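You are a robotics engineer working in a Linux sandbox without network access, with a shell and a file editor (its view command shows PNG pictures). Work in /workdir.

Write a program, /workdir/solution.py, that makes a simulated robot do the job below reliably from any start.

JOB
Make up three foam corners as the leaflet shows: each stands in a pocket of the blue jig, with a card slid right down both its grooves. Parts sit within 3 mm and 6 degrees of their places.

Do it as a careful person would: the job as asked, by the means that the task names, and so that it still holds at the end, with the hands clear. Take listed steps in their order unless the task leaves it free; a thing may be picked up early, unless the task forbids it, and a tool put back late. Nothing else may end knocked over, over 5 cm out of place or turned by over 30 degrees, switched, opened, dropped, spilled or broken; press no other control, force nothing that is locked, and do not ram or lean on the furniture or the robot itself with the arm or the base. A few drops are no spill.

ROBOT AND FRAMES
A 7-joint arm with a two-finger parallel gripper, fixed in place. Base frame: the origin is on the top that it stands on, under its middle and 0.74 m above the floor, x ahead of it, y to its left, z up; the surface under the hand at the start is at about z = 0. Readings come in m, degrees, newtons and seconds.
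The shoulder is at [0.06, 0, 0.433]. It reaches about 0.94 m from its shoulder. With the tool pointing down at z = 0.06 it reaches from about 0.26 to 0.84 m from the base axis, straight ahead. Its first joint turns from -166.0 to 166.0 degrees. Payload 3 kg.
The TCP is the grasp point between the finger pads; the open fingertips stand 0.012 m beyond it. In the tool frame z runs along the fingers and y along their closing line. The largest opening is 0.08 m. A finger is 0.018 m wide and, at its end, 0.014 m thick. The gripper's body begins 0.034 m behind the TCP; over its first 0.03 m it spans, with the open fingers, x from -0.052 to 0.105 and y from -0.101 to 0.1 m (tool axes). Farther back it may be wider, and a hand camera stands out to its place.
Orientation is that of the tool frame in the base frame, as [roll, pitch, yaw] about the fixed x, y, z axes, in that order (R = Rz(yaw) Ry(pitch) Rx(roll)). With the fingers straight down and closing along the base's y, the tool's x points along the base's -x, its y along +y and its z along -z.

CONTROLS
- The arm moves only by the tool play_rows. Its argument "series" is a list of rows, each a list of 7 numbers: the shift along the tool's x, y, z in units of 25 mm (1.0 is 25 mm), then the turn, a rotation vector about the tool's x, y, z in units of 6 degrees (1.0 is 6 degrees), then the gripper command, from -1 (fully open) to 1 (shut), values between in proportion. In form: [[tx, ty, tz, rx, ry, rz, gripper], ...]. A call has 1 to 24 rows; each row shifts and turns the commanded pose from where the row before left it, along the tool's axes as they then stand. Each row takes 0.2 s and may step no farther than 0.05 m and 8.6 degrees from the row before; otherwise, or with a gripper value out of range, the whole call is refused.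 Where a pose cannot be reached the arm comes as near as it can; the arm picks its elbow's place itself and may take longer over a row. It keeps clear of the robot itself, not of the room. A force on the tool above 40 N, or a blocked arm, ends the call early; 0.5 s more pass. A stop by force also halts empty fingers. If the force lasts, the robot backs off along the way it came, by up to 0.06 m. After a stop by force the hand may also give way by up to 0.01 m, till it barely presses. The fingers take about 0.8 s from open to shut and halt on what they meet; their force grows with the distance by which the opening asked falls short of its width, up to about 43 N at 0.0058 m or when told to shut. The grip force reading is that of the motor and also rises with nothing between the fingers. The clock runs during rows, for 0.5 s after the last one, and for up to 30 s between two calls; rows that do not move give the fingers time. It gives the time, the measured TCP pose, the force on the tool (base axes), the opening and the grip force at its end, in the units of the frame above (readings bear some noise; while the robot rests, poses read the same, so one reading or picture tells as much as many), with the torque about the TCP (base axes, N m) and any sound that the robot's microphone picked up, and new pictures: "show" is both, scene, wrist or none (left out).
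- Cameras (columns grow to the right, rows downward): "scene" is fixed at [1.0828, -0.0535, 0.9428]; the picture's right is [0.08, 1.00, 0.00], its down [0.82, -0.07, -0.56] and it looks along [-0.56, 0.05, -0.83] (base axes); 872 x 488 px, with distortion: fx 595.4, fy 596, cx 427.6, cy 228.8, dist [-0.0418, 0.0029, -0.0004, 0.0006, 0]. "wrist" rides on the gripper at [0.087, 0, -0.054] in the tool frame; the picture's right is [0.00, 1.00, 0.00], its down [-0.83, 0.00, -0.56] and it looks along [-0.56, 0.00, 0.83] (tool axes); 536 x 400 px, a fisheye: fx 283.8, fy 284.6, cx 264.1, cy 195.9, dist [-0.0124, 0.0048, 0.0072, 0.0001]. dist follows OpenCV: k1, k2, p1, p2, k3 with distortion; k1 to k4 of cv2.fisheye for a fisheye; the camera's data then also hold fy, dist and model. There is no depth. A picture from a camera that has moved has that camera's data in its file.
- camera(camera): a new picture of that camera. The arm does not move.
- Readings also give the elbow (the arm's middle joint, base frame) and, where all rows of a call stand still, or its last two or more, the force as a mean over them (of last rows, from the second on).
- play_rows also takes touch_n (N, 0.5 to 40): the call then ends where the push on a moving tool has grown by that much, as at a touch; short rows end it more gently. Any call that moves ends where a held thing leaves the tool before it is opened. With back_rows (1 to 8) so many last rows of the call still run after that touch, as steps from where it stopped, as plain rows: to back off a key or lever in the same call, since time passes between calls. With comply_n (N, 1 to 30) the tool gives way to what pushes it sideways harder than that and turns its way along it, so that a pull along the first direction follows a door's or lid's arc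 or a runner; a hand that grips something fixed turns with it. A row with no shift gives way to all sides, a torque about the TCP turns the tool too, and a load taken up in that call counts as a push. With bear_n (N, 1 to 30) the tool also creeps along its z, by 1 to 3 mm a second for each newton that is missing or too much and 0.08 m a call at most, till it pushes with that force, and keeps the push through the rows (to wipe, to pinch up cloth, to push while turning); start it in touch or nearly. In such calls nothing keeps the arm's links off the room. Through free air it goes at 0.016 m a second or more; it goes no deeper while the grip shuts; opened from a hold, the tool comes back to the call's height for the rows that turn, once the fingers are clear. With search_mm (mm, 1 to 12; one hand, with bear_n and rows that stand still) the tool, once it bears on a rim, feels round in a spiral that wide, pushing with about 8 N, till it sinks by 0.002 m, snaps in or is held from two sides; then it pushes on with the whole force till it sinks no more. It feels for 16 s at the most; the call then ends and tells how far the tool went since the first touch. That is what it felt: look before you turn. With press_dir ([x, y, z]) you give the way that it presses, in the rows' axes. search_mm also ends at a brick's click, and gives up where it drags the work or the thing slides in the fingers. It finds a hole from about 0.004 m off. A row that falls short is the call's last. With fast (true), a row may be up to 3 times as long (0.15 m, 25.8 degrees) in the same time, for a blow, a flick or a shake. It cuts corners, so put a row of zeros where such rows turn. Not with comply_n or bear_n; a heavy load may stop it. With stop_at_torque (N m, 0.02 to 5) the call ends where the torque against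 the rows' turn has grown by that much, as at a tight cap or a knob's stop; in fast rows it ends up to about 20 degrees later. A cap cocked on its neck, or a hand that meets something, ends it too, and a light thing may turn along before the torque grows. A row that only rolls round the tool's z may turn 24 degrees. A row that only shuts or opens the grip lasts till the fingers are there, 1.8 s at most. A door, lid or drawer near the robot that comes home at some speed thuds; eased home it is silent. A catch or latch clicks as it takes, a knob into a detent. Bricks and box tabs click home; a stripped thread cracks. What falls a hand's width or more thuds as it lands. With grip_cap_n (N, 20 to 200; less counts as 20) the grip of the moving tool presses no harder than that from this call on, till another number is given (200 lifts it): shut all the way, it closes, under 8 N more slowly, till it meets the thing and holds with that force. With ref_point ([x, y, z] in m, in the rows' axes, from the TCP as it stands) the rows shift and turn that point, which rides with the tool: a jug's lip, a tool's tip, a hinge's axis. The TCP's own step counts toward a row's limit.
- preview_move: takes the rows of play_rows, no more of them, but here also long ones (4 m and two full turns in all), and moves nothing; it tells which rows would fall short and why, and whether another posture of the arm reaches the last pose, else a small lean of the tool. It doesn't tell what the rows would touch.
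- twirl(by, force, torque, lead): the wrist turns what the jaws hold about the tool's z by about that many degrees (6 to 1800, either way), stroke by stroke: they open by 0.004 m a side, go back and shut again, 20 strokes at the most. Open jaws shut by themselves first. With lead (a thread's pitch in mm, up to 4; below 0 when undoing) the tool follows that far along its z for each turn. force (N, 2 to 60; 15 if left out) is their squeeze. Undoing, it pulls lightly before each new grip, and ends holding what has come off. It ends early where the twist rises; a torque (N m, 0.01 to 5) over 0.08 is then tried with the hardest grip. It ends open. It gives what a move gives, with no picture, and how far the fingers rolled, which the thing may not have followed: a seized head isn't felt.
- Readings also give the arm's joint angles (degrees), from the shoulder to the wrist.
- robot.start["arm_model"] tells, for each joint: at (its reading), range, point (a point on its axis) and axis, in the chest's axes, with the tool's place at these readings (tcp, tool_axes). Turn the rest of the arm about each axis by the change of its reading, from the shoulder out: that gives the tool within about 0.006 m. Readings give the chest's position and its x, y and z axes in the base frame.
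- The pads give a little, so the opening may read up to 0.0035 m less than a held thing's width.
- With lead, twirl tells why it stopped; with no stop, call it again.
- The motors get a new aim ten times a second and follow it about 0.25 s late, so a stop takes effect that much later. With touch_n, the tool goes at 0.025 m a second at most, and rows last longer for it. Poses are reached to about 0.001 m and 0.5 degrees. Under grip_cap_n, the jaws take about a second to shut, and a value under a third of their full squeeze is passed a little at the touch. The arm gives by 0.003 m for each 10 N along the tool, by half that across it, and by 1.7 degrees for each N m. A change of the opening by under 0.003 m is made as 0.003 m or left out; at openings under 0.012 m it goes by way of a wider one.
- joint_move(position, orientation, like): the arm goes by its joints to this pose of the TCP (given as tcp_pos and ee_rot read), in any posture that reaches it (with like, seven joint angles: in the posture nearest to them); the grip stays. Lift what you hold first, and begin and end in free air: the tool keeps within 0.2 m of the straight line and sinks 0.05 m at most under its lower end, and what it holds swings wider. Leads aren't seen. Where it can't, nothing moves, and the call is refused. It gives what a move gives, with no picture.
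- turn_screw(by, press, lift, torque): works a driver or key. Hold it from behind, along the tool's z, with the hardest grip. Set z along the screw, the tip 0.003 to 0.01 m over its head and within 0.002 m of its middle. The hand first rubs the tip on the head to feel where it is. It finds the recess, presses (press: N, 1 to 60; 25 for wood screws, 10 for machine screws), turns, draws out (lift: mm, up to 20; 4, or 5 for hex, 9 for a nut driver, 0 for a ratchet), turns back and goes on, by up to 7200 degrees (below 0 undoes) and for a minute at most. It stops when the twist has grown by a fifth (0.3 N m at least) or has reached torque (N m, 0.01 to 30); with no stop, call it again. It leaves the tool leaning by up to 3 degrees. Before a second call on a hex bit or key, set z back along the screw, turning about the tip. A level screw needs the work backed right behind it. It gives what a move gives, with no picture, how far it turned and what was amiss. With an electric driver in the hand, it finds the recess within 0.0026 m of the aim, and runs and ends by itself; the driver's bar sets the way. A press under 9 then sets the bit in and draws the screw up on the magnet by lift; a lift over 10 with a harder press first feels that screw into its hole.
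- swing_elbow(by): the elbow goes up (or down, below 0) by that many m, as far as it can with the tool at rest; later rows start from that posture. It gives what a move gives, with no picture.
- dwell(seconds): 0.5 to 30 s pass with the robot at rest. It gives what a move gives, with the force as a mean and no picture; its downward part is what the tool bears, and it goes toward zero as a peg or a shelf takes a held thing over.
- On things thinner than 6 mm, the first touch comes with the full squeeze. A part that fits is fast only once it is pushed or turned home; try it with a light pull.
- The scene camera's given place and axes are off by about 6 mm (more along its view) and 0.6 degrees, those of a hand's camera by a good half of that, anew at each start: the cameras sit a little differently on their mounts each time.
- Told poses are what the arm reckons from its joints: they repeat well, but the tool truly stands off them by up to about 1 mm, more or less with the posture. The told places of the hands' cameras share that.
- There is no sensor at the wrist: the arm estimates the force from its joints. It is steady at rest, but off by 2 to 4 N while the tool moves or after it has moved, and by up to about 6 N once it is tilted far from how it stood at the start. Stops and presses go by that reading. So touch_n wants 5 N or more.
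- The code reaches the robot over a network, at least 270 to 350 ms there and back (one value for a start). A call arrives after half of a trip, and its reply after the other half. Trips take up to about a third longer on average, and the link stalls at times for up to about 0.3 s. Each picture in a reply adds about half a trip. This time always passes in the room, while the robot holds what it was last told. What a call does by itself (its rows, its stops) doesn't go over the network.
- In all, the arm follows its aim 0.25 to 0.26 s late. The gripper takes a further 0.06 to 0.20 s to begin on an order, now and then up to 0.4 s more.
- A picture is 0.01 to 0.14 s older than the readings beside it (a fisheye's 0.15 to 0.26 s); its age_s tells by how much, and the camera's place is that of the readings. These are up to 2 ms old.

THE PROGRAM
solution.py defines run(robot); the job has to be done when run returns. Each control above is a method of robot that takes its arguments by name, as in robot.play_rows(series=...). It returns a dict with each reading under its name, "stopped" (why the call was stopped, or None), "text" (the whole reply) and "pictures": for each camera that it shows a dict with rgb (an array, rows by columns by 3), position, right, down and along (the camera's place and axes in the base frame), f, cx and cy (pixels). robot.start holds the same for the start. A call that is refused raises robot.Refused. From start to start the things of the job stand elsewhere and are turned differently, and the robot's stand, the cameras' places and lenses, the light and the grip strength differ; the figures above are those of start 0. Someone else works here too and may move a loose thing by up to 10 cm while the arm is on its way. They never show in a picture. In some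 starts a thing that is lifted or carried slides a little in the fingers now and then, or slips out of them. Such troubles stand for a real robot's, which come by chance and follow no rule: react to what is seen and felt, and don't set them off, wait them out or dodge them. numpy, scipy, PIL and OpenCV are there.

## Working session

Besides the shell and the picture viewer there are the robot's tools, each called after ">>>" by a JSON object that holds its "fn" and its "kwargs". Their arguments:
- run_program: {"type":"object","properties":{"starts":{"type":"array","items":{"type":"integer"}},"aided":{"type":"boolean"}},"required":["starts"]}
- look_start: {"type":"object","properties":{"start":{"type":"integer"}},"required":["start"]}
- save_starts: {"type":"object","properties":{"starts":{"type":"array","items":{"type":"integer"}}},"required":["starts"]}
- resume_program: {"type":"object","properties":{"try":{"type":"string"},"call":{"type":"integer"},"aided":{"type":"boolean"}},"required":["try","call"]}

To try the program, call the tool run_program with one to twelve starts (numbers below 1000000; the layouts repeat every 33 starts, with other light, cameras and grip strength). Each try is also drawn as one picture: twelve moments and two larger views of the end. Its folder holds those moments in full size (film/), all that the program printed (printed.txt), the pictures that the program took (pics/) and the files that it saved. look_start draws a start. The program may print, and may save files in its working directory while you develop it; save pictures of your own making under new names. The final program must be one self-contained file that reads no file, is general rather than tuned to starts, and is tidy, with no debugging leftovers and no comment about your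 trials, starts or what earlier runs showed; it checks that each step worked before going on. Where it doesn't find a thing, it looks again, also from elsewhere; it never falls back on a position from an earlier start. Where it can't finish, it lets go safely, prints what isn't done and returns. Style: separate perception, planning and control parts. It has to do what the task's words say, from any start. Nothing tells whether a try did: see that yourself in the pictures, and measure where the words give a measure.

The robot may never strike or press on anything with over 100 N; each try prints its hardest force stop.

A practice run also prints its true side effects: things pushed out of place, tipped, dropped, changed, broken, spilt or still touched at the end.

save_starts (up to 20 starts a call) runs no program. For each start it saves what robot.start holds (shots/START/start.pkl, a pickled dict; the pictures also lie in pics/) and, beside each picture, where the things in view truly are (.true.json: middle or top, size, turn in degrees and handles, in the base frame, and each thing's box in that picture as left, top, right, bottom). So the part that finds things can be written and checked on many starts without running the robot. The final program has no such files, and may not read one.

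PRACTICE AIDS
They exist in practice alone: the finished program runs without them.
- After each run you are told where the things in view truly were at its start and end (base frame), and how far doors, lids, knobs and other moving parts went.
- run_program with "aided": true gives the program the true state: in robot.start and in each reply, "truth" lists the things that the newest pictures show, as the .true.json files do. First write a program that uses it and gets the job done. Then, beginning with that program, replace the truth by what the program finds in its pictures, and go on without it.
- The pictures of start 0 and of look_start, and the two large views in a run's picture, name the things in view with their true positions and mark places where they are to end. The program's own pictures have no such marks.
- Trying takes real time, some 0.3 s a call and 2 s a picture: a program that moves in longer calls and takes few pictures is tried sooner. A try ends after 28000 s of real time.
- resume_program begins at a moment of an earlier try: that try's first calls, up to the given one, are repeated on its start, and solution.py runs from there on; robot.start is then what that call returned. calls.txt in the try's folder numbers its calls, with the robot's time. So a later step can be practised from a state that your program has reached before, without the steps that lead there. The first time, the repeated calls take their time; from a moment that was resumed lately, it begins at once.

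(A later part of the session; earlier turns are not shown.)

```bash
cd /workdir && cat src/g_job.py
```

```text
# ======================================================================================
# The job
# ======================================================================================

SETBACKS, STEPS, STRAY_MOVES, CLEARINGS = 6, 40, 20, 6  # how many of each are borne before the robot gives up
OVER_NEIGHBOURS, OVER_FENCES = 112 * MM, 24 * MM  # heights of a held corner over its place
LOW_CARRY, HIGH_CARRY = 58 * MM, 148 * MM  # heights over the table of a corner carried round or over the others
CARD_HOVER, CARD_LIFT, CARD_RELEASE = 0.115, 0.178, 0.129  # heights of the tool
FIRM_CARD, ONE_CARD = 1.05 * MM, 2.5 * MM  # between these openings the pads have one card well in hand
LEAST_OPENING = {FOAM: 10 * MM, CARD: 0.05 * MM, STAND: 6 * MM}


class Job:
    """The steps of the job. Each checks its outcome and raises Trouble where that isn't right."""

    def __init__(self, robot):
        self.reach, self.world = Reach(robot.start), World()
        self.arm = Arm(robot, self.reach, self.world.obstacles)
        self.eyes = Eyes(self.arm, robot.start)
        self.scout = Scout(self.arm, self.reach, self.eyes, self.world)
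        self.held = self.in_hand = self.as_pinched = None
        self.lining = []  # the grooves of a held corner that hold a card
        self.clearings = 0  # how often a corner has been set aside

    def insist(self, step, *arguments):
        """Repeat a step till it has nothing left to do, backing off after setbacks; gives whether it got so far.

        A picture or a plan with nothing in it to fit counts as a setback too.
        """
        setbacks = 0
        for _ in range(STEPS):
            try:
                if not step(*arguments):
                    return True
            except (Trouble, ValueError) as trouble:
                print(f"Setback: {trouble}.")
                self.withdraw()
                setbacks += 1
                if setbacks == SETBACKS or isinstance(trouble, DeadEnd):
                    break
        return False

    def withdraw(self):
        """Rise to a safe height, noting what the fingers have lost before or lose on the way."""
        self.note_loss()
        try:
            if self.arm.aim[2, 3] < TRAVEL_HEIGHT:
                self.arm.move(shifted(self.arm.aim, 0.04 * UP), stride=10 * MM)
            self.arm.travel(self.reach.kept_out(at_height(self.arm.aim, max(self.arm.aim[2, 3], CARRY_HEIGHT))))
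        except Trouble:
            self.arm.straighten()
        self.note_loss()

    # ---- Holding

    def holds(self):
        return self.held is not None and self.arm.opening > LEAST_OPENING[self.held]

    def check_hold(self):
        if not self.holds():
            raise Trouble("the fingers hold nothing")

    def note_loss(self):
        if not self.holds():
            if self.held in (FOAM, CARD):
                self.world.lose(self.held, self.arm.tool @ self.in_hand)
            self.held = None

    def take(self, solid, in_hand):
        """Pinch a thing, which then lies at that pose in the tool's frame."""
        self.arm.pinch(CARD_SQUEEZE if solid is CARD else FOAM_SQUEEZE)
        self.held, self.in_hand, self.as_pinched = solid, in_hand, in_hand

    def look_with_load(self):
        """A view from the hand, and the held thing as it shows there."""
        view = self.eyes.wrist()
        self.check_hold()
        if self.held is FOAM:
            pose = fit_held_corner(view, view.tool @ self.in_hand)
        else:
            pose = fit_held_card(view, view.tool @ self.as_pinched)
        if pose is not None:
            self.in_hand = inverse(view.tool) @ pose
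        return view, [(self.held, view.tool @ self.in_hand)]

    def tool_for(self, pose, height=0.0):
        """The pose of the tool that puts the held thing at a height above a pose."""
        return shifted(pose, height * UP) @ inverse(self.in_hand)

    def release(self):
        self.arm.open({FOAM: FOAM_OPENING, CARD: 10 * MM, STAND: RAIL_OPENING}[self.held])
        self.held = None
        self.arm.move(backed_off(self.arm.aim, 0.045), stride=20 * MM)

    def empty_hand(self):
        """Put a held part where it can be taken anew."""
        if self.held is FOAM:
            self.rest_corner()
        elif self.held is CARD:
            self.return_card()

    def let_go(self):
        """Lower a held part onto the roomiest of the places that corners were taken from, and open the fingers."""
        if self.held is None:
            return
        place = max(self.world.vacated, key=lambda pose: gap([(FOAM, pose)], self.world.things()), default=self.arm.aim)
        self.arm.travel(self.reach.within(make_pose([*place[:2, 3], CARRY_HEIGHT], self.arm.aim[:3, :3])))
        self.arm.feel(shifted(self.arm.aim, -lowest(self.held, self.arm.aim @ self.in_hand) * UP))
        self.release()

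    # ---- Pushing

    def back_up(self, start):
        """Lift the fingers off what they have pushed; gives how far they have come over the table."""
        self.arm.move(self.reach.within(shifted(self.arm.aim, 0.02 * UP)), stride=10 * MM)
        return (self.arm.aim - start)[:3, 3] * [1, 1, 0]

    def nudge(self, way, opening):
        """Let the fingers down to a way's start, or onto what they touch just above it, and push along the way."""
        hover = at_height(way[0], CARD_HOVER)
        self.arm.open(opening)
        self.arm.travel(shifted(hover, max(0.29 - self.reach.wrist_radius(hover), 0) * self.reach.outward(hover)))
        if self.arm.feel(shifted(way[0], 3 * SKIM * UP)) < SKIM and self.arm.feel(way[0], 1.5 * MM) < 2 * SKIM:
            self.arm.creep([at_height(pose, self.arm.aim[2, 3]) for pose in way[1:]])
        return self.back_up(way[0])

    # ---- Corners

    def grip_corner(self, foam, grasp):
        """Pinch a corner's wall; gives where the corner stood."""
        self.arm.open(FOAM_OPENING)
        self.arm.travel(backed_off(foam @ grasp.tool, 0.05))
        seen = self.scout.confirm(self.eyes.wrist(), FOAM, foam, doubts(4, 2, 2, 3))
        if seen is None:
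            self.world.lose(FOAM, foam)
            raise Trouble("the corner isn't where it was")
        self.arm.move(backed_off(seen @ grasp.tool, 0.035))
        if self.arm.feel(seen @ grasp.tool) > 3 * MM:
            raise Trouble("the fingers didn't get down to the corner")
        self.take(FOAM, grasp.held)
        return seen

    def choose_grasp(self, foam, seat):
        """A grasp of a corner's top or, if it isn't level, of a wall's end; None if none fits."""
        if tilt_of(foam) < TUMBLED and (grasp := plan_grasp(self.reach, foam, seat, self.world.about(foam))):
            return grasp
        return self.first_fitting(END_GRASPS, foam) if tilt_of(foam) > LEVEL else None

    def first_fitting(self, grasps, foam):
        return next((grasp for grasp in grasps if grasp_fits(self.reach, grasp, foam, self.world.things(foam))
                     and self.arm.reaches(foam @ grasp.tool)), None)

    def lift_corner(self, foam, grasp):
        """Grip a corner and lift it to the height for carrying; further where it has slid in the fingers."""
        self.world.vacated.append(self.grip_corner(foam, grasp))
        self.lining = self.world.take_corner(foam)
        rise = max(LOW_CARRY - lowest(FOAM, self.arm.aim @ self.in_hand), 0.02)
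        while rise > 4 * MM:
            self.arm.move(self.reach.within(shifted(self.arm.aim, rise * UP)), stride=10 * MM)
            self.look_with_load()
            rise = LOW_CARRY - lowest(FOAM, self.arm.aim @ self.in_hand)

    def tug_corner(self, foam, nip):
        """Draw a corner that stands too far off nearer, by the tip of a wall."""
        self.grip_corner(foam, nip)
        start, nearer = self.arm.aim, plan_tug(self.reach, foam, nip, self.world.things(foam))
        self.world.lose(FOAM, foam)
        self.arm.move(shifted(start, 0.012 * UP), shifted(start, nearer + 0.012 * UP), stride=6 * MM)
        self.arm.feel(shifted(start, nearer + 4 * MM * UP), 2 * MM)
        self.release()

    def tip_corner(self, way):
        """Slip the shut fingers under the ridge of a corner that lies like a roof, and tip it onto its floor."""
        self.arm.open(0.0)
        self.arm.travel(way[0])
        if self.arm.feel(way[1]) > 3 * MM:
            raise Trouble("the fingers met something on the way under the corner")
        self.arm.move(*way[2:], stride=6 * MM)
        self.arm.move(backed_off(self.arm.aim, 0.05), stride=20 * MM)

    def steer_corner(self, foam, way):
        """Turn and push a corner that lies like a roof, with the fingers astride its ridge."""
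        self.arm.open(SADDLE_OPENING)
        self.arm.travel(shifted(way[0], 0.015 * UP))
        for pose in way:
            if self.arm.feel(pose) > 5 * MM:
                break
        self.arm.open(FULL_OPENING)
        self.world.lose(FOAM, foam, self.back_up(way[0]))

    def pick_corner(self, seat):
        """Lift the first loose corner that can be gripped, or bring one to where or how it can be."""
        for foam in self.scout.find_corners():
            roof, surroundings = lies_like_a_roof(foam), (self.world.edge, self.world.things(foam))
            if grasp := self.choose_grasp(foam, seat):
                self.lift_corner(foam, grasp)
            elif tilt_of(foam) < TUMBLED and (nip := self.first_fitting(NIPS, foam)):
                self.tug_corner(foam, nip)
            elif roof and (way := plan_tipping(self.reach, foam, *surroundings)) and self.arm.reaches(way[1]):
                self.tip_corner(way)
            elif roof and (way := plan_saddle(self.reach, foam, *surroundings)):
                self.steer_corner(foam, way)
            else:
                continue
            return
        raise DeadEnd("no loose corner can be gripped")

    def carry_corner(self, place):
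        """Take the held corner to above a place, low over the table as far as there is a way; gives how high above."""
        world, arm = self.world, self.arm
        height = LOW_CARRY - lowest(FOAM, place)
        goal, tumbled = self.tool_for(place, height), max(tilt_of(arm.aim @ self.in_hand), tilt_of(place)) > TUMBLED
        if world.astray(FOAM) == 1 + len(world.lying(FOAM)) and arm.aim[2, 3] < TRAVEL_HEIGHT and not tumbled:
            route = plan_low_route(self.reach, arm.aim, goal, self.in_hand, world.things())
            arm.move(*route, stride=25 * MM)
            if route[-1] is goal:
                arm.raise_elbow()
                return height
            self.look_with_load()
        hang = arm.aim[2, 3] - lowest(FOAM, arm.aim @ self.in_hand)
        arm.travel(self.tool_for(place, OVER_NEIGHBOURS), max(hang + HIGH_CARRY, SWING_HEIGHT * tumbled))
        return OVER_NEIGHBOURS

    def resting_place(self, foam, in_hand):
        """A free place within reach for a corner that is held so; None if there is none."""
        world = self.world
        places = resting_places(self.reach, foam, in_hand, [world.jig, *world.vacated], world.edge, world.about(foam),
                                world.lying(CARD))
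        return next((pose for pose in itertools.islice(places, 40) if self.arm.reaches(pose @ inverse(in_hand))), None)

    def rest_corner(self):
        """Put the held corner down on a free place."""
        world = self.world
        if (place := self.resting_place(self.arm.aim @ self.in_hand, self.in_hand)) is None:
            raise Trouble("there is no free place to put the corner on")
        for height in (self.carry_corner(place), 0.02):
            self.arm.move(self.tool_for(place, height))
            self.look_with_load()
        self.arm.feel(self.tool_for(place, -7 * MM), 2 * MM)
        world.note(FOAM, self.arm.tool @ self.in_hand)
        world.rested.append((self.arm.tool @ self.in_hand, self.lining))
        self.release()

    def seat_corner(self, pocket):
        """Bring the held corner down into a pocket, looking at both on the way, and let it go there."""
        world = self.world

        def line_up(height, doubt):
            self.arm.move(self.tool_for(world.seat(pocket), height))
            view, load = self.look_with_load()
            if not can_seat(self.reach, self.tool_for(world.seat(pocket)), world.things()):
                raise Trouble("the corner has swung in the fingers")
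            jig = self.scout.confirm(view, JIG, world.jig, doubts(doubt, 1, 0.2, 1), load, POSSIBLE)
            world.jig = world.jig if jig is None else jig
            return jig is not None

        if not any(line_up(height, 3) for height in (self.carry_corner(world.seat(pocket)), OVER_NEIGHBOURS)):
            self.rest_corner()
            self.scout.find_jig()
            raise Trouble("the jig wasn't where it had been")
        line_up(OVER_FENCES, 1)
        self.arm.move(self.tool_for(world.seat(pocket), OVER_FENCES - 2 * MM))
        self.arm.feel(self.tool_for(world.seat(pocket), -0.5 * MM))
        foam = self.look_with_load()[1][0][1]
        if (foam - world.seat(pocket))[2, 3] > 4 * MM:
            if world.missing(CARD) and not self.lining:
                self.rest_corner()
                self.scout.find_astray(CARD, world.seat(pocket))
            raise Trouble("the corner doesn't go down into its pocket")
        world.seated[pocket] = foam
        world.faced |= {(pocket, groove) for groove in self.lining}
        world.cleared.discard(pocket)
        self.release()

    def fetch_corner(self, pocket):
        """Do the next thing that brings a corner to an empty pocket."""
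        world, seat = self.world, self.world.seat(pocket)
        if cards := [card for card in world.lying(CARD) if world.blocks(card, [pocket])]:
            self.empty_hand()
            if not self.retrieve_card(cards[0]) and any(world.blocks(card, [pocket]) for card in world.lying(CARD)):
                raise DeadEnd("a card lies in the pocket")
        elif self.held is not FOAM:
            self.empty_hand()
            self.pick_corner(seat)
        elif can_seat(self.reach, self.tool_for(seat), world.things()):
            self.seat_corner(pocket)
        else:
            self.rest_corner()

    def centre_corner(self, pocket):
        """Slide a corner to the middle of its pocket by one of its walls, whose card the pinch takes along."""
        world = self.world
        foam, seat = world.seated[pocket], world.seat(pocket)
        grasp = plan_grasp(self.reach, foam, seat, world.about(foam))
        if grasp is None or grasp.skew:
            raise Trouble("the corner can't be gripped in its pocket")
        self.grip_corner(foam, grasp)
        inward = -GROOVES[grasp.wall][:3, 1] * MM * ((pocket, grasp.wall) in world.faced)
        self.arm.feel(self.tool_for(seat @ make_pose(inward)))
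        world.seated[pocket] = seat
        self.release()

    def set_corner_aside(self, card):
        """Lift the seated corner nearest to a stray card out of the hand's way; gives whether there was one."""
        world, place = self.world, footing(card)
< truncated lines 308-332 >
...      self.arm.move(goal @ inverse(self.world.stand) @ self.arm.aim, stride=8 * MM)
        finally:
            self.world.stand = levelled(self.arm.tool @ held)

    def move_stand(self, goals):
        """Slide the empty stand by a slot's rails to the first goal with room for the hand; gives whether any had."""
        world = self.world
        for goal in goals:
            tool = plan_rail_grasp(self.reach, world.stand, goal, world.apart_from_stand(), world.strays)
            if tool is not None:
                break
        else:
            return False
        self.arm.open(RAIL_OPENING)
        self.arm.travel(backed_off(tool, 0.03))
        if self.arm.feel(tool) > 3 * MM:
            raise Trouble("the fingers met something on the way to the card stand")
        self.take(STAND, np.eye(4))
        try:
            if not self.holds():
                raise Trouble("the fingers missed the card stand's rails")
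            self.slide_stand(goal)
        finally:
            self.release()
        return True

    def make_room(self, card):
        """Slide the empty stand aside, with a stray card on it or away from one; gives whether it did."""
        world, before = self.world, self.world.stand
        if world.stocked or apart(before, world.stand_home)[0] > 0.2 or apart(before, footing(card))[0] > 0.3:
            return False
        if not self.move_stand(roomier_places(self.reach, before, world.jig, world.edge, world.apart_from_stand())):
            return False
        world.lose(CARD, card, (world.stand - before)[:3, 3] / 2)
        return True

    def put_stand_back(self):
        """Slide the empty stand back to its place; gives whether it was out of place."""
        world = self.world
        if world.stocked:
            return False
        self.confirm_stand(self.scout.look_at(world.stand, height=TRAVEL_HEIGHT))
        distance, angle = apart(levelled(world.stand), world.stand_home)
        if distance < 0.012 and angle < 8:
            return False
        way_back = step_between(levelled(world.stand), plan_stand_return(self.reach, world.stand, world.stand_home))
        if not self.move_stand(world.stand @ step_pose(part * way_back) for part in (1, 0.75, 0.5)):
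            raise Trouble("the hand has no room to slide the card stand back")
        return True

    # ---- Cards

    def pick_card(self):
        """Take the next card from the stand, first drawing the stand out by it if the one after needs room."""
        world = self.world
        if not world.stocked:
            raise DeadEnd("no card is left in the stand")
        slots = plan_card_order(self.reach, world.stand, world.stocked, world.jig, world.strays)
        corners = [thing for thing in world.things() if thing[0] is FOAM]
        self.arm.open(CARD_OPENING)
        tool = plan_card_grasp(self.reach, world.stand @ SLOTS[slots[0]], corners)[0]
        self.arm.travel(self.reach.kept_out(at_height(tool, TRAVEL_HEIGHT)))
        self.confirm_stand(self.eyes.wrist())
        tool, in_hand = plan_card_grasp(self.reach, world.stand @ SLOTS[slots[0]], corners)
        self.arm.move(backed_off(tool, 0.035))
        if self.arm.feel(tool) > 3 * MM:
            raise Trouble("the fingers met something on the way to the card")
        self.take(CARD, in_hand)
        if self.arm.opening > ONE_CARD:
            self.release()
            raise Trouble("the fingers closed on more than one card")
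        if not self.holds():
            world.stocked.remove(slots[0])
            raise Trouble("the fingers found no card in the slot")
        shift = plan_stand_shift(self.reach, world.stand, slots[:2], world.edge, world.apart_from_stand(),
                                 world.lying(CARD))
        if shift.any():
            self.slide_stand(shifted(world.stand, shift))
        self.draw_card(slots[0])

    def check_card(self):
        """The pads close further on a card that has slid towards their tips."""
        if self.arm.opening < FIRM_CARD:
            raise Trouble("the card has slid in the fingers")

    def draw_card(self, slot):
        """Lift the pinched card out of its slot; one that slides in the fingers at once is set back into it."""
        world, pinched_at = self.world, self.arm.aim
        world.stocked.remove(slot)
        self.arm.move(shifted(pinched_at, 0.025 * UP), stride=10 * MM)
        if self.holds() and self.arm.opening < FIRM_CARD and self.arm.feel(pinched_at) < RAIL_HEIGHT + 2 * MM:
            world.stocked.add(slot)
            self.release()
            raise Trouble("the card has slid in the fingers")
        self.check_card()
        room = np.clip(world.edge.inside(self.arm.aim) - 0.1, 0, 0.025)
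        clear = shifted(self.arm.aim, room * away_from_robot(self.reach, world.stand))
        self.arm.move(clear, at_height(clear, CARD_LIFT if world.stocked else CARD_HOVER), stride=25 * MM)
        self.check_card()

    def scoop_card(self, card, way, opening, in_hand):
        """Raise a stray card's free edge with one pad, pinch it by its faces and lift it; gives whether that worked."""
        self.arm.open(opening)
        self.arm.travel(way[0])
        self.world.lose(CARD, card)
        if self.arm.feel(way[1]) < 3 * MM and self.arm.creep(way[2:]):
            self.take(CARD, in_hand)
        self.arm.move(backed_off(self.arm.aim, 0.025), stride=10 * MM)
        self.arm.move(self.reach.within(self.reach.kept_out(at_height(self.arm.aim, CARD_LIFT))), stride=25 * MM)
        self.note_loss()
        return self.holds()

    def free_slot(self, in_hand, *but):
        """An empty slot for a card that is held so, and the card's pose in the stand's frame; None if there is none."""
        world = self.world
        slots = plan_card_order(self.reach, world.stand, world.empty_slots(), world.jig, world.strays)
        slots.sort(key=world.awkward.count)
        return plan_slot(self.reach, world.stand, slots, in_hand, world.edge, world.things(*but))

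    def try_scoop(self, card, futile, steep=False):
        """Scoop a stray card up, in no way that has proved futile, and stand it in a slot; gives whether it tried."""
        world = self.world
        for way, opening, in_hand in plan_scoops(self.reach, card, futile, world.edge, world.things(card), steep):
            if self.free_slot(in_hand, card) and self.arm.reaches(way[1]):
                futile.append(way)
                if self.scoop_card(card, way, opening, in_hand):
                    self.return_card(sure=opening == FLAT_OPENING)
                return True
        return False

    def try_nudge(self, card, futile, most):
        """Push a stray card on, in no direction that has proved futile; gives whether there was a way to."""
        world = self.world
        if nudge := plan_nudge(self.reach, card, futile, world.edge, world.things(card), most):
            futile.append(nudge[0])
            world.lose(CARD, card, self.nudge(*nudge))
        return nudge is not None

    def retrieve_card(self, place):
        """Bring a card that has gone astray near a place back to the stand; gives whether that worked.

        One that is hard to get at is left till the stand is empty and can be slid aside, unless it blocks a pocket.
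        """
        world, futile, missed, before, stock = self.world, [], [], np.eye(4), len(self.world.stocked)
        for _ in range(STRAY_MOVES):
            if (card := self.scout.find_astray(CARD, place)) is None:
                return False
            if CARD.distance(transform(inverse(world.stand @ before) @ card, CARD_OUTLINE)).max() > 8 * MM:
                futile, before = [], inverse(world.stand) @ card
            urgent = not world.stocked or world.blocks(card, range(len(POCKETS)))
            if slots := [slot for slot in world.empty_slots() if stands_at(card, world.stand @ SLOTS[slot])]:
                world.stocked.add(slots[0])
                world.forget(card)
            elif not (self.try_scoop(card, missed) or self.try_nudge(card, futile, EASY)
                      or self.try_scoop(card, missed, steep=True) or self.make_room(card)
                      or (urgent and (self.try_nudge(card, futile, GAMBLE) or self.set_corner_aside(card)
                                      or self.try_nudge(card, futile, np.inf)))):
                return False
            if len(world.stocked) > stock:
                return True
            place = world.lost_at[CARD][-1]
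        return False

    def restock(self):
        """Retrieve a card from where one was lost; once the stand is empty, look for it everywhere else too."""
        world = self.world
        for place in world.places_to_search(CARD)[:1 if world.stocked else None]:
            if self.retrieve_card(place):
                return

    def return_card(self, sure=True):
        """Stand the held card in an empty slot. A touch on the slot's rail first tells how far the card juts out.

        Unless it stands upright, and it was sure where it lay between the pads, it is noted as one to look for there.
        """
        world = self.world
        if not (free := self.free_slot(self.as_pinched)):
            raise DeadEnd("the card can't be stood in any slot")
        slot, place = free

        def tool_for(height, aside=0.0):
            return self.tool_for(world.stand @ place @ make_pose((0, aside, 0)), height)

        self.in_hand = self.as_pinched
        self.arm.travel(tool_for(0.11), CARRY_HEIGHT)
        self.check_hold()
        self.confirm_stand(self.eyes.wrist(), [(CARD, self.arm.tool @ self.in_hand)])
        self.arm.move(tool_for(RAIL_HEIGHT + 0.022, 5 * MM))
        self.arm.feel(tool_for(RAIL_HEIGHT - 0.015, 5 * MM), 2 * MM)
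        jut = (self.arm.tool - tool_for(RAIL_HEIGHT, 5 * MM))[2, 3]
        self.in_hand = self.as_pinched = self.as_pinched @ make_pose(-jut * place[2, :3])
        self.arm.move(tool_for(RAIL_HEIGHT + 5 * MM, 5 * MM))
        for aside in (0, 0.7, -0.7, 1.4, -1.4, 2.1, -2.1):
            self.arm.move(tool_for(RAIL_HEIGHT + 5 * MM, aside * MM))
            if self.arm.feel(tool_for(2 * MM, aside * MM), 2 * MM) < 8 * MM:
                break
        else:
            world.awkward.append(slot)
            raise Trouble("the card doesn't go into its slot")
        self.check_hold()
        upright = tilt_of(place) < LEVEL
        if not upright:
            world.awkward.append(slot)
        if upright and sure:
            world.stocked.add(slot)
        else:
            world.lose(CARD, world.stand @ place)
        self.release()

    def face_wall(self, pocket, groove):
        """Fetch a card and slide it down a groove, lined up by eye; where it catches, try a little to either side."""
        world = self.world
        self.pick_card()
        way = max((GROOVES[groove], GROOVES[groove] @ HALF_TURN),
                  key=lambda pose: self.reach.roll_spare(self.tool_for(world.seated[pocket] @ pose)))

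        def tool_for(height, off_wall=0.0, along=0.0):
            offset = make_pose(GROOVES[groove][:3, :3] @ [along, -off_wall, 0])
            return self.tool_for(world.seated[pocket] @ offset @ way, height)

        def line_up(height):
            self.arm.move(tool_for(height, 2 * MM))
            view, load = self.look_with_load()
            self.check_card()
            foam = self.scout.confirm(view, FOAM, world.seated[pocket], doubts(3, 1, 0.4, 2), load)
            if foam is None:
                raise Trouble("the corner wasn't where it had been")
            world.seated[pocket] = foam

        self.arm.travel(tool_for(0.108, 2 * MM), CARRY_HEIGHT)
        line_up(0.108)
        for along in (0, 2 * MM, -2 * MM):
            line_up(0.089)
            self.arm.move(tool_for(0.086, 2 * MM, along))
            if self.arm.feel(tool_for(0.077, 2 * MM, along), 2 * MM) < 3 * MM:
                self.arm.move(tool_for(0.077, 0, along))
                if (self.arm.feel(tool_for(0.065, 0, along), 1.5 * MM) < 3 * MM
                        and self.arm.feel(at_height(tool_for(0.0, 0, along), CARD_RELEASE), 5 * MM) < 3 * MM):
                    world.faced.add((pocket, groove))
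                    self.release()
                    return
            self.arm.move(tool_for(0.086, 0, along), stride=10 * MM)
        raise Trouble("the card doesn't go into its groove")

    def press_card(self, pocket, groove, proud):
        """Push a card that stands proud right down with the shut fingertips."""
        card = self.world.seated[pocket] @ GROOVES[groove]
        tool = plan_card_grasp(self.reach, card, [])[0]
        top = card[2, 3] + CARD_HEIGHT + FINGERTIP
        self.arm.open(0.0)
        self.arm.travel(at_height(tool, top + proud + 0.01))
        if self.arm.feel(at_height(tool, top), 2 * MM, 15) > 2 * HEIGHT_TOLERANCE:
            self.world.faced.remove((pocket, groove))
            self.world.lose(CARD, card)
            raise Trouble("the card is stuck in its groove")
        self.arm.move(backed_off(self.arm.aim, 0.03))

    # ---- The whole

    def advance(self, pocket):
        """Do the next thing that a pocket needs; gives whether it needed anything."""
        world = self.world
        if unfilled := (world.cleared | {pocket}) - set(world.seated):
            self.fetch_corner(min(unfilled))
            return True
        self.empty_hand()
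        offset, prouds = self.scout.inspect(pocket)
        highest = max(prouds, key=prouds.get, default=None)
        empty = [groove for groove in range(len(GROOVES)) if groove not in prouds]
        if np.linalg.norm(offset[:2]) > PLACE_TOLERANCE or abs(offset[5]) > TURN_TOLERANCE:
            self.centre_corner(pocket)
        elif prouds and prouds[highest] > HEIGHT_TOLERANCE:
            self.press_card(pocket, highest, prouds[highest])
        elif empty:
            if world.astray(CARD):
                self.restock()
            if not world.cleared:
                self.face_wall(pocket, empty[0])
        else:
            return False
        return True

    def work(self):
        """Make up the corners one after another and tidy up, then go over it all again; gives what isn't done."""
        if not self.insist(self.scout.survey):
            return ["the jig and the card stand weren't both found, so no corner is made up"]
        for _ in range(2):
            undone = [f"the corner in pocket {pocket + 1} isn't made up"
                      for pocket in range(len(POCKETS)) if not self.insist(self.advance, pocket)]
            if not (self.insist(self.empty_hand) or self.insist(self.let_go)):
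                undone.append("the hand still holds a part")
            elif not self.insist(self.put_stand_back):
                undone.append("the card stand isn't back in its place")
        return undone


def run(robot):
    job = Job(robot)
    undone = job.work()
    job.withdraw()
    print("Not done: " + "; ".join(undone) + "." if undone else "Done: three corners are made up.")
```

```bash
cd /workdir && cat src/d_stray.py
```

```text
# ---- Taking up a stray card ----------------------------------------------------------

HALF_TURN = level_pose(0, 0, 0, 180)
END_FOR_END = turn_about(CARD.middle, [0, 1, 0], 180)
FACE_UP = make_pose((0, -CARD_HEIGHT / 2, MM), turn([1, 0, 0], -90))
ON_SIDE = make_pose(CARD_WIDTH / 2 * UP, turn([0, 1, 0], 90)) @ make_pose(-CARD.middle)
END_HOLDS = [(np.eye(4), card_in_hand(CARD_GRIP_DEPTHS[0], slant)) for slant in (0, 22, 45, 55)]
SIDE_HOLDS = [(ON_SIDE, card_in_hand(CARD_GRIP_DEPTHS[0]) @ level_pose(aside * MM, 0, CARD_HEIGHT - CARD_WIDTH))
              for aside in (0, 12, -12, 24, -24)]
ALL_HOLDS = END_HOLDS + [(np.eye(4), END_HOLDS[0][1] @ level_pose(aside * MM, 0, 0)) for aside in (13, -13)] + SIDE_HOLDS

# Kinds of scoop: the opening, how much nearer to its tip than in the pinch the pad meets the card, and the card's rise.
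FLAT_OPENING, STEEP_OPENING = 28 * MM, 40 * MM
FLAT_SCOOPS = [(FLAT_OPENING, lead * MM, rise) for lead in (1, 11) for rise in (30, 35, 40, 45)]
STEEP_SCOOPS = [(STEEP_OPENING, lead * MM, rise) for rise in (45, 52, 60, 68) for lead in (5, 11)]
STEEP_SCOOPS += [(STEEP_OPENING, 17 * MM, rise) for rise in (52, 60, 68)]


def stands_at(card, place):
    """Whether a card stands at a place, whichever way round or up."""
    offset = transform(inverse(place), transform(card, CARD.middle)) - CARD.middle
    return np.all(np.abs(offset) < np.array([5, 2, 4]) * MM) and min(np.abs(np.diag(card.T @ place)[1:3])) > 0.99


def room_under(card, things):
    """How far a card can sink till it meets a thing or the table."""
    points, height = transform(card, CARD.edge_points), max(lowest(CARD, card), 0)
    return next((depth for depth in np.arange(0, height, 2 * MM) if gap_from(points - (depth + MM) * UP, things) < 0),
                height)


def scoop_way(lying, stance, held, things, kind):
    """The tool's poses that raise a lying card about the x of a frame under its far edge, which sinks where it can."""
    opening, lead, rise = kind
    height, raised = 2 * transform(stance, CARD.middle)[2], lying @ make_pose(axes=turn([1, 0, 0], -rise))
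    sink = room_under(raised @ stance, things) * UP * (rise > 0)
    stages = [(angle, -1.5 * MM) for angle in np.arange(0, rise - np.degrees(0.6 * opening / CARD_HEIGHT), 6)]
    shifts = [transform(lying, turn([1, 0, 0], -angle) @ UP * (height + room)) - sink * angle / rise
              - transform(raised, [0, -opening / 2, height - lead])
              for angle, room in [(0, 5 * MM)] * bool(stages) + stages]
    way = [shifted(raised @ inverse(held), shift) for shift in [*shifts, -sink]]
    return [backed_off(way[0], 0.03), *way]


def scoops(reach, card, holds, edge, things, stretch=0.01, kinds=FLAT_SCOOPS):
    """Ways to take a stray card by a free edge, which one pad raises till it lies along the fingers.

    A hold is the card's pose in a frame under its lower edge, and that frame in the tool's.
    Each result is the tool's poses from the approach to the pinch, the opening, and the card in the tool's frame.
    """
    for stance, held in holds:
        for frame in sorted((pose @ inverse(stance) for pose in (card, card @ END_FOR_END)), key=lambda f: -f[2, 2]):
            lying = frame if frame[2, 1] > 0 else frame @ HALF_TURN
            stands = lying[2, 1] < 0.5
            slope = 90 if stands else np.degrees(np.arctan2(lying[2, 2], lying[2, 1]))
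            if slope < -10 or (held[2, 2] > -0.99 and not stands):
                continue
            for kind in dict.fromkeys((opening, lead * (not stands), min(90 - slope, rise))
                                      for opening, lead, rise in kinds):
                ways = [scoop_way(lying, stance, held @ flip, things, kind) for flip in (np.eye(4), HALF_TURN)]
                for way in sorted(ways, key=lambda way: -reach.roll_spare(way[-1])):
                    if (lean_of(way[0]) < 70 and reach.allows(way, stretch, 10 + stretch / 2 / MM)
                            and hand_has_room(way[1::3] + way[2:3] + way[::len(way) - 1], kind[0], things, edge)
                            and gap(hand_parts(way[1], kind[0]), [(CARD, card)]) > MM):
                        yield way, kind[0], held @ stance


def plan_scoops(reach, card, futile, edge, things, steep):
    """The scoops that haven't failed twice, the surest first; no steep ones where a miss could send the card down."""
    if steep and edge.inside(footing(card)) < 0.05:
        return
    holds, kinds = (ALL_HOLDS, FLAT_SCOOPS + STEEP_SCOOPS) if steep else (END_HOLDS + SIDE_HOLDS, FLAT_SCOOPS)
    for scoop in scoops(reach, card, holds, edge, things, kinds=kinds):
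        if sum(apart(scoop[0][1], way[1])[0] < 0.01 for way in futile) < 2:
            yield scoop


def plan_slot(reach, stand, slots, held, edge, things):
    """The first of some slots that a held card can be stood in, and the card's pose in the stand's frame; or None.

    A card that is held by its side is stood on its other side, where it can then be taken by an end.
    """
    upright = abs(held[2, 2]) > 0.3
    for slot in slots:
        places = [SLOTS[slot] @ flip @ (np.eye(4) if upright else ON_SIDE) for flip in (np.eye(4), HALF_TURN)]
        for place in sorted(places, key=lambda place: -reach.roll_spare(stand @ place @ inverse(held))):
            tool = stand @ place @ inverse(held)
            if (reach.allows([tool]) and hand_has_room([tool], 10 * MM, things, edge, 0.0)
                    and (upright or any(scoops(reach, stand @ place, END_HOLDS, edge, things, 0.02)))):
                return slot, place
    return None


# ---- Pushing a stray card to where it can be taken up --------------------------------

SKIM = 3 * MM  # fingertips planned so high over a surface are let down till they touch it
SHOVE_HEIGHTS = np.array([3, 9, 17, 27, 33, 46, 60]) * MM
RUN_UP, LEAST_SHOVE = 7 * MM, 10 * MM
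EASY, GAMBLE = 6, 20  # costs, counted in plain pushes: of an easy series at the most, and of a shove that may do harm
SHUT_TIPS = np.array(list(itertools.product((-8, 0, 8), (-13, -4, 4, 13), [12]))) * MM
JUTTING = 15 * MM  # a card whose middle lies nearer than this to the table's edge juts over it
PUSH_STEP, PUSH_RADII, MOST_PLACES = 5 * MM, (0.262, 0.755), 1200
ROOMY = 45 * MM  # with this much room round a card the hand can push it almost any way
CARD_SWAY = 26 * MM  # a push this far off its middle turns a card as much as it slides it
CARD_RIM = np.linspace(CARD_OUTLINE, np.roll(CARD_OUTLINE, -1, axis=0), 8).reshape(-1, 3)
CARD_RIM_NORMALS = np.tile([-UP, [1, 0, 0], UP, [-1, 0, 0]], (8, 1))
LYING_CARD = transform(FACE_UP, CARD_RIM[np.arange(len(CARD_RIM)) % 8 < 4]) * [0.88, 0.92, 1]


class Relief:
    """Charts of the table: how high the things stand over each spot, and how far from them it lies."""

    CELL = 2 * MM

    def __init__(self, things):
        self.tops = np.zeros(self._cells(WORKSPACE[1])[::-1] + 1, np.float32)
        parts = [transform(pose, [[*xy, z] for xy in outline for z in levels])
                 for solid, pose in things + ROBOT_BODY for outline, *levels in solid.prisms]
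        for corners in sorted(parts, key=lambda corners: corners[:, 2].max()):
            cv2.fillConvexPoly(self.tops, cv2.convexHull(self._cells(corners)), corners[:, 2].max())
        self.wide_tops = cv2.dilate(self.tops, cv2.getStructuringElement(cv2.MORPH_ELLIPSE, (5, 5)))
        self.rooms = cv2.distanceTransform(np.uint8(self.tops == 0), cv2.DIST_L2, 5) * self.CELL

    def _cells(self, points):
        return np.int32((np.clip(points[..., :2], *WORKSPACE) - WORKSPACE[0]) / self.CELL + 0.5)

    def under(self, points, chart=None):
        cells = self._cells(points)
        return (self.tops if chart is None else chart)[cells[..., 1], cells[..., 0]]

    def routes(self, goals, centre, radius):
        """A chart of how far a card has to go, round the things and round a circle, to the nearest of some places."""
        free = np.uint8(self.rooms > CARD_WIDTH / 2 - 2 * self.CELL)
        cv2.circle(free, self._cells(centre).tolist(), int(radius / self.CELL), 0, -1)
        reached, lengths = np.zeros_like(free), np.full(free.shape, np.inf)
        for goal in goals:
            reached[tuple(self._cells(goal[:3, 3])[::-1])] = 1
        for length in np.arange(0, 0.8, 5 * self.CELL):
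            lengths[(reached > 0) & np.isinf(lengths)] = length
            reached = cv2.dilate(reached, cv2.getStructuringElement(cv2.MORPH_ELLIPSE, (11, 11))) & free
        return lengths


def finger_way(reach, way, opening, edge, things):
    """Poses of the tool, turned either way round, along which the hand has room; None if it has none."""
    for flip in sorted((np.eye(4), HALF_TURN), key=lambda flip: -reach.roll_spare(way[0] @ flip)):
        poses = [pose @ flip for pose in way]
        if (min(map(reach.wrist_radius, poses)) > PUSH_RADII[0] and reach.allows(poses)
                and hand_has_room(poses, opening, things, edge)):
            return poses
    return None


def grounded(way, edge):
    """A way that skims a surface, begun so low that the fingertips touch it; beyond the table, begun at its level."""
    return [shifted(way[0], (-2 * SKIM if edge.margin(way[0]) > 0 else MM / 2 - SKIM) * UP), *way[1:]]


def rim_facing(card, way):
    """Points on those of a card's edges that face a level direction; on all, if the card stands steeply across it."""
    return transform(card, CARD_RIM[(CARD_RIM_NORMALS @ card[:3, :3].T @ way > 0.15) | (abs(card[:3, 1] @ way) > 0.6)])


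def snags(card, way, relief):
    """How far a card can slide till it comes over a thing, and till it runs into one."""
    leading, lengths = rim_facing(card, way), np.arange(-3, 250, 3) * MM
    tops = relief.under(leading + lengths[:, None, None] * way)
    rises = np.diff(tops, axis=0, prepend=tops[:1]) > MM
    return [lengths[met.any(axis=1)].min(initial=np.inf) for met in (rises, rises & (tops > leading[:, 2] + 1.5 * MM))]


def shove_lines(reach, card, edge, things, relief):
    """Frames at a card's middle along whose x it can be slid, each with a cost and how far to slide it.

    That is till it is clear of the things, or a little way where it may snag on one. It is a gamble to slide it
    towards a thing that will block it, or well away from the table's edge.
    """
    points, middle = transform(card, CARD.edge_points) * [1, 1, 0] + MM * UP, transform(card, CARD.middle)
    lines = [np.cross(card[:3, 1], UP) if abs(card[2, 1]) < 0.98 else card[:3, 0]]
    lines += [pose[:3, 0] for solid, pose in things if solid is JIG or solid is STAND and apart(pose, card)[0] < 0.2]
    for line, swing in itertools.product(lines, range(0, 360, 45)):
        frame = level_pose(*middle[:2], 0, np.degrees(np.arctan2(line[1], line[0])) + swing)
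        way = frame[:3, 0]
        needed = next((length for length in np.arange(0.03, 0.25, 0.01)
                       if gap_from(points + length * way, things) > 8 * MM), 0.25)
        snag, block = snags(card, way, relief)
        length, setback = min(needed, snag + 0.03, block - 4 * MM), max(-needed * way @ edge.pose[:3, 1], 0)
        goal, radius = shifted(frame, length * way), reach.radius(frame)
        if (length > LEAST_SHOVE and edge.margin(goal) > 0.03
                and min(radius, INNER_RADIUS) <= reach.radius(goal) <= max(radius, PUSH_RADII[1] - 0.08)):
            cost = needed + 2 * setback + 0.1 * (snag < needed) + 0.25 * (block < needed) + 0.03 * (swing % 90 > 0)
            yield frame, cost + GAMBLE * (block < needed or setback > 0.05), length


def shoves(reach, card, edge, things, relief, most):
    """Ways of the shut fingers that slide a card that is propped on a thing or lies on one; the cheapest first."""
    options, steps = [], np.arange(0, 0.27, PUSH_STEP)
    for frame, cost, length in shove_lines(reach, card, edge, things, relief):
        along, across, up = transform(inverse(frame), rim_facing(card, -frame[:3, 0])).T
        for yaw, aside, height in itertools.product((90, 0, 45, 135), np.arange(-32, 33, 4) * MM, SHOVE_HEIGHTS):
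            met = (np.abs(across - aside) < 8 * MM) & (up < height + 0.025)
            if not met.any() or up[met].max() < height - SKIM - MM or up[met][along[met].argmin()] > height + 0.015:
                continue
            hand = make_pose(FINGERTIP * UP, turn(UP, yaw) @ HAND_DOWN)
            tips = transform(hand, SHUT_TIPS)
            start = frame @ level_pose(along[met].min() - tips[:, 0].max() - RUN_UP, aside, height)
            tops = relief.under(transform(start, tips) + steps[:, None, None] * frame[:3, 0], relief.wide_tops)
            free = steps[tops.max(axis=1) > height - MM].min(initial=np.inf) - RUN_UP - PUSH_STEP
            skims = height < 0.02 and abs(height - SKIM - tops[0].max()) < MM
            overlap = up[met].max() - height + (SKIM if skims else -5 * MM)
            flaws = 3 * abs(aside) + height + 0.15 * (overlap < MM / 2) + 0.02 * (yaw % 90 > 0)
            flaws += 0.1 * (free < length) + 6 * max(0.025 - min(free, length), 0) + GAMBLE * (free < 0.02)
            if overlap > -MM and free > LEAST_SHOVE and cost + flaws < most:
                way = [shifted(start @ hand, step * frame[:3, 0])
                       for step in steps[steps < min(free, length) + RUN_UP + PUSH_STEP]]
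                options.append((cost + flaws, way[:-1:2] + way[-1:], skims))
    for _, way, skims in sorted(options, key=lambda option: option[0]):
        if (hand_has_room([way[0], shifted(way[0], 0.02 * UP)], 0, [(CARD, card)], edge)
                and (way := finger_way(reach, way, 0, edge, things))):
            yield grounded(way, edge) if skims else way, 0.0


def pushed_places(tips, half_length, half_width):
    """Where a card comes to, step by step, as the slippery corners of the fingertips push its edge at -x.

    It ends where they come near an end of that edge.
    """
    place = np.eye(4)
    for corners in tips:
        for _ in range(8):
            local = transform(inverse(place), corners)
            ahead, aside, _ = local[local[:, 0].argmax()]
            give = max(ahead + half_length, 0) / (1 + (aside / CARD_SWAY) ** 2)
            place = place @ level_pose(give, 0, 0, -np.degrees(give * aside / CARD_SWAY ** 2))
        if ahead > -half_length - MM and abs(aside) > half_width:
            return
        yield place


def make_push(side, opening, skew, aside, bend, lean, steps):
    """A push on one side of a lying card: the tool's poses and the card's places, in the frame of the card's footing.

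    The fingers stand askew to the edge, meet it a part of its half off its middle, and turn by the bend at each step.
    The hand leans forward, over the card.
    """
    half_length, half_width = np.roll([CARD_WIDTH / 2, CARD_HEIGHT / 2], side // 90)
    tips = np.array([[x, y * (opening / 2 + 10 * MM), 0] for x in (-9 * MM, 9 * MM) for y in (-1, 1)])
    tips = transform(level_pose(0, 0, 0, skew), tips + 4 * MM * np.sign(tips) * [0, not opening, 0])
    lead = tips[tips[:, 0] > tips[:, 0].max() - MM].mean(axis=0)
    start = make_pose([-half_length - 8 * MM, aside * half_width, 0] - lead)
    step = level_pose(0, 0, 0, bend / 2) @ level_pose(PUSH_STEP, 0, 0, bend / 2)
    poses = [level_pose(PUSH_STEP * min(count, 2), 0, 0) @ np.linalg.matrix_power(step, max(count - 2, 0)) @ start
             for count in range(steps)]
    places = list(pushed_places([transform(pose, tips) for pose in poses], half_length, half_width - 4 * MM))
    frame, hand = level_pose(0, 0, 0, side), make_pose((FINGERTIP + SKIM) * UP, turn(UP, skew) @ HAND_DOWN)
    leaning = turn_about(lead + SKIM * UP, [0, 1, 0], lean) @ hand
    return frame @ poses[:len(places)] @ leaning, frame @ places @ inverse(frame), opening


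class Pushes:
    """All the pushes on a lying card, by both fingertips, straight on or round a bend, or by the shut fingers.

    Their steps stand one after another in the arrays, those of each push from one of the starts on.
    """

    def __init__(self):
        kinds = [(CARD_OPENING, 0, 0, bend, lean, 36) for lean in (0, 15) for bend in (0, 1.5, -1.5, 3, -3)]
        kinds += [(0.0, 90, 0, 0, 0, 36)] + [(0.0, skew, aside, 0, lean, 12) for lean in (0, 15)
                                             for aside in (0, 0.45, -0.45) for skew in range(0, 180, 15 + lean)]
        tools, places, self.openings = zip(*(make_push(side, *kind) for kind in kinds for side in range(0, 360, 90)))
        counts = np.array([len(poses) for poses in tools])
        self.starts, self.tools, self.places = np.cumsum(counts) - counts, np.vstack(tools), np.vstack(places)
        self.ends = self.starts + counts
        hands = np.repeat([self._hand(opening) for opening in self.openings], counts, axis=0)
        self.hands = np.einsum("nij,nkj->nki", self.tools[:, :3, :3], hands) + self.tools[:, None, :3, 3]
        self.cards = np.array([transform(place, LYING_CARD) for place in self.places])

    @staticmethod
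    def _hand(opening):
        """Points round the fingertips and the palm, and last four on its fittings for each way round of the hand."""
        tips = itertools.product((-11 * MM, 11 * MM), np.linspace(-1, 1, 3) * (opening / 2 + 16 * MM), [14 * MM])
        palm = itertools.product((-0.034, 0.034), np.linspace(-0.105, 0.105, 11), [-0.03])
        fittings = [(side * x, y, z) for side in (1, -1) for x, z in ((0.118, -0.04), (-0.054, -0.048))
                    for y in (-0.022, 0.022)]
        return [*tips, *palm, [0, 0.105, -0.03], [0, -0.105, -0.03], *fittings]

    def free(self, reach, place, edge, relief, tops):
        """The pushes from a place that are free of trouble for card and hand: the tool's poses, opening, card's end."""
        hands, cards, tools = transform(place, self.hands), transform(place, self.cards), place @ self.tools
        ends, clear = place @ self.places, relief.under(hands, tops) < hands[..., 2]
        radii = reach.wrist_radius(tools)
        free = clear[:, :-8].all(axis=1) & (radii > PUSH_RADII[0]) & (radii < PUSH_RADII[1])
        free &= np.all(relief.under(cards) <= relief.under(transform(place, LYING_CARD)), axis=1)
        free &= edge.inside(ends) > min(JUTTING - PUSH_STEP, edge.inside(place) - MM)
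        towards_stop = tools[:, :3, 0] @ turn(UP, reach.roll_range.mean()) @ reach.outward(place)
        stops = self.starts
        for fittings, sign in ((slice(-8, -4), 1), (slice(-4, None), -1)):
            possible = free & clear[:, fittings].all(axis=1) & (sign * towards_stop < 0.8)
            blocked = np.r_[np.flatnonzero(~possible), len(free)]
            stops = np.maximum(stops, np.minimum(blocked[np.searchsorted(blocked, self.starts)], self.ends))
        return [(tools[start:last + 1], opening, ends[last])
                for start, stop, opening in zip(self.starts, stops, self.openings)
                for last in range(stop - 1, start + (2 if edge.inside(place) < 0.03 else 4), -3)]


def guided_pushes(place, jig, edge, relief):
    """Pushes of the shut fingers, off a card's middle for want of room, that slide it along a side of the jig."""
    for quarter in range(0, 360, 90):
        frame, half_width = levelled(jig) @ level_pose(0, 0, 0, quarter), JIG.size[1 - quarter // 90 % 2] / 2
        card = inverse(frame) @ place
        along, across, _ = transform(card @ FACE_UP, CARD_RIM).T
        if abs(card[1, 3]) < half_width or np.abs(across).min() > half_width + 0.025:
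            continue
        squared = level_pose(*card[:3, 3], 90 * round(yaw_of(card) / 90))
        for lane in card[1, 3] + np.sign(card[1, 3]) * np.array([0, 7, 14, 21]) * MM:
            first = along[np.abs(across - lane) < 0.015].min(initial=card[0, 3]) - 0.022
            hand, way = make_pose((first, lane, FINGERTIP + SKIM), turn(UP, 90) @ HAND_DOWN), []
            for length in np.arange(0, 0.4, PUSH_STEP):
                way.append(frame @ shifted(hand, [length, 0, 0]))
                end = frame @ shifted(squared, [max(length - 0.008, 0), 0, 0])
                if relief.under(transform(end, LYING_CARD)).any() or edge.inside(end) < JUTTING - PUSH_STEP:
                    break
                if length > 0.03 and (len(way) % 3 == 0 or edge.inside(end) < JUTTING):
                    yield np.array(way), 0.0, end


def juts_well(reach, place, edge, things):
    """Whether a card that juts over the table's edge at a place, or a little less, could well be scooped up."""
    card = shifted(place, -3 * MM * edge.pose[:3, 1]) @ FACE_UP
    return (abs(place[:3, 1] @ edge.pose[:3, 1]) > 0.75
            and edge.span[0] + 0.04 < edge.along(place) < edge.span[1] - 0.04
            and any(scoops(reach, card, END_HOLDS, edge, things, 0.022)))


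def is_new(way, futile):
    """Whether a way leads in another direction than those of some others."""
    directions = [unit((poses[-1] - poses[0])[:2, 3]) for poses in (way, *futile)]
    return all(directions[0] @ other < 0.9 for other in directions[1:])


def push_costs(reach, pushes, edge, relief):
    """A push costs 1; more by shut or leaning fingers, and where it leaves the card close to a thing or the robot."""
    ends = np.array([end for _, _, end in pushes])
    kinds = np.array([1 + 0.3 * (not opening) + 0.3 * (way[0, 2, 2] > -0.99) for way, opening, _ in pushes])
    rims = np.einsum("nij,kj->nki", ends[:, :3, :3], LYING_CARD) + ends[:, None, :3, 3]
    rooms = np.minimum(relief.under(rims, relief.rooms).min(axis=1),
                       np.linalg.norm(ends[:, :2, 3] - reach.shoulder[:2], axis=1) - CARD_RADIUS + 0.015)
    return kinds + 2 * np.maximum(1 - rooms / ROOMY, 0) * (edge.inside(ends) > JUTTING)


def place_key(place, edge):
    """What a search tells the places of a lying card apart by."""
    return edge.inside(place) < JUTTING, *(place[:2, 3] // 0.015), yaw_of(place) % 180 // 12


def plan_push(reach, card, futile, edge, things, relief, most):
    """The first of a cheap series of pushes by which a lying card comes to jut well; None if all cost over the most."""
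    known, order, start = Pushes(), itertools.count(), footing(card)
    goals = (edge.pose @ level_pose(along, -0.01, 0, yaw) for along in np.arange(*edge.span, 0.03) for yaw in (-35, 35))
    routes = relief.routes([goal for goal in goals if juts_well(reach, goal, edge, things)], reach.shoulder,
                           min(reach.radius(start), CARD_RADIUS) - 0.02)
    queue, seen, ranks = [], set(), {}

    def queue_up(pushes, cost=0, first=None):
        for (way, opening, end), more in zip(pushes, push_costs(reach, pushes, edge, relief) if pushes else []):
            total, left, key = cost + more, relief.under(end[:3, 3], routes), place_key(end, edge)
            rank = total + left / 0.06
            if (total + left / 0.17 < most and rank < ranks.get(key, np.inf)
                    and (edge.inside(end) < JUTTING or edge.margin(end) > 0.025)):
                heapq.heappush(queue, (rank, next(order), total, end.copy(), first or (way, opening), bool(first)))
                if first:
                    ranks[key] = rank

    queue_up(known.free(reach, start, edge, relief, relief.tops)
             + list(guided_pushes(start, next(pose for solid, pose in things if solid is JIG), edge, relief)))
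    while queue and len(seen) < MOST_PLACES:
        _, _, cost, place, (way, opening), checked = heapq.heappop(queue)
        if place_key(place, edge) in seen:
            continue
        if not checked:
            if not (way := is_new(way, futile) and finger_way(reach, [*way[:-1:2], way[-1]], opening, edge, things)):
                continue
            way = grounded(way, edge)
        if edge.inside(place) < JUTTING and juts_well(reach, place, edge, things):
            return way, opening
        seen.add(place_key(place, edge))
        queue_up(known.free(reach, place, edge, relief, relief.wide_tops), cost, (way, opening))
    return None


def plan_nudge(reach, card, futile, edge, things, most):
    """The fingers' next way and opening for a stray card, unlike some futile ways; None if there is none."""
    relief, flat = Relief(things), abs(card[2, 1]) > 0.97
    if not flat or relief.under(transform(footing(card), LYING_CARD)).any():
        options = shoves(reach, card, edge, things, relief, most)
        shove = next((shove for shove in options if is_new(shove[0], futile)), None)
        if shove or not flat or lowest(CARD, card) > SKIM:
            return shove
    return plan_push(reach, card, futile, edge, things, relief, most)


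# ---- Righting a corner that lies like a roof, with its apex up -----------------------

HINGE = np.array([14.75, -14.75, 0]) * MM  # the middle of the floor's edge that it tips over
HOOK = np.array([-9, 9, 92]) * MM  # where the fingers lift it
SADDLE_OPENING = 66 * MM


def lies_like_a_roof(foam):
    return foam[2, :3] @ APEX > 0.9


def plan_tipping(reach, foam, edge, things, margin=0.0):
    """Poses of the shut fingers that slip under the ridge of a corner lying like a roof, and tip it onto its floor."""
    def tipped(angle):
        return foam @ turn_about(HINGE, np.cross(UP, APEX), angle)

    if edge.inside(tipped(90)) < 0.03 + margin or gap([(FOAM, tipped(80))], tall(things)) <= margin:
        return None
    for lean in (45, 35):
        tool = foam @ make_pose(HOOK, turn(np.cross(APEX, UP), lean) @ np.c_[-UP, np.cross(APEX, UP), -APEX])
        tool = tool @ make_pose((-11 * MM, 0, -3 * MM))
        way = [backed_off(tool, 0.035)] + [shifted(tool, transform(tipped(angle), HOOK) - transform(foam, HOOK))
                                           for angle in range(0, 64, 9)]
        if (reach.allows(way, LEAST_SPARE + margin, 15 + 2 * margin / MM)
                and gap(whole_hand(way[0], 0), things) > margin and hand_has_room(way, 0, things, edge)):
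            return way
    return None


def plan_saddle(reach, foam, edge, things):
    """Poses of fingers astride a corner's ridge that turn it, push it sideways and turn it so that it can be tipped."""
    ridge, along = transform(foam, APEX_FOOT + 45 * MM * UP), unit(foam[:3, 2] * [1, 1, 0])
    starts = [make_pose(ridge - (SADDLE_OPENING / 2 - FINGERTIP - MM) * UP, np.c_[way, np.cross(way, UP), -UP])
              for way in (along, -along)]
    twists, lengths = range(-120, 121, 30), (0, 0.04, -0.04, 0.08, -0.08, 0.13, -0.13)
    progress = np.clip(np.linspace(0, 3, 10)[:, None] - [0, 1, 2], 0, 1)
    for first, length, second in sorted(itertools.product(twists, lengths, twists),
                                        key=lambda move: np.abs(move) @ [1, 2 / MM, 1])[1:]:
        shift = length * turn(UP, first) @ np.cross(UP, along)
        changes = [shifted(turn_about(ridge, UP, a * first + c * second), b * shift) for a, b, c in progress]
        if (plan_tipping(reach, changes[-1] @ foam, edge, things, 10 * MM)
                and all(gap([(FOAM, change @ foam)], things) > -4 * MM for change in changes)):
            for start in starts:
                way = [change @ start for change in changes]
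                headings = [reach.split(pose)[1] for pose in way]
                if (reach.allows(way) and np.abs(np.diff(headings)).max() < 90
                        and hand_has_room(way, SADDLE_OPENING, tall(things), edge)):
                    return way[::3]
    return None
```

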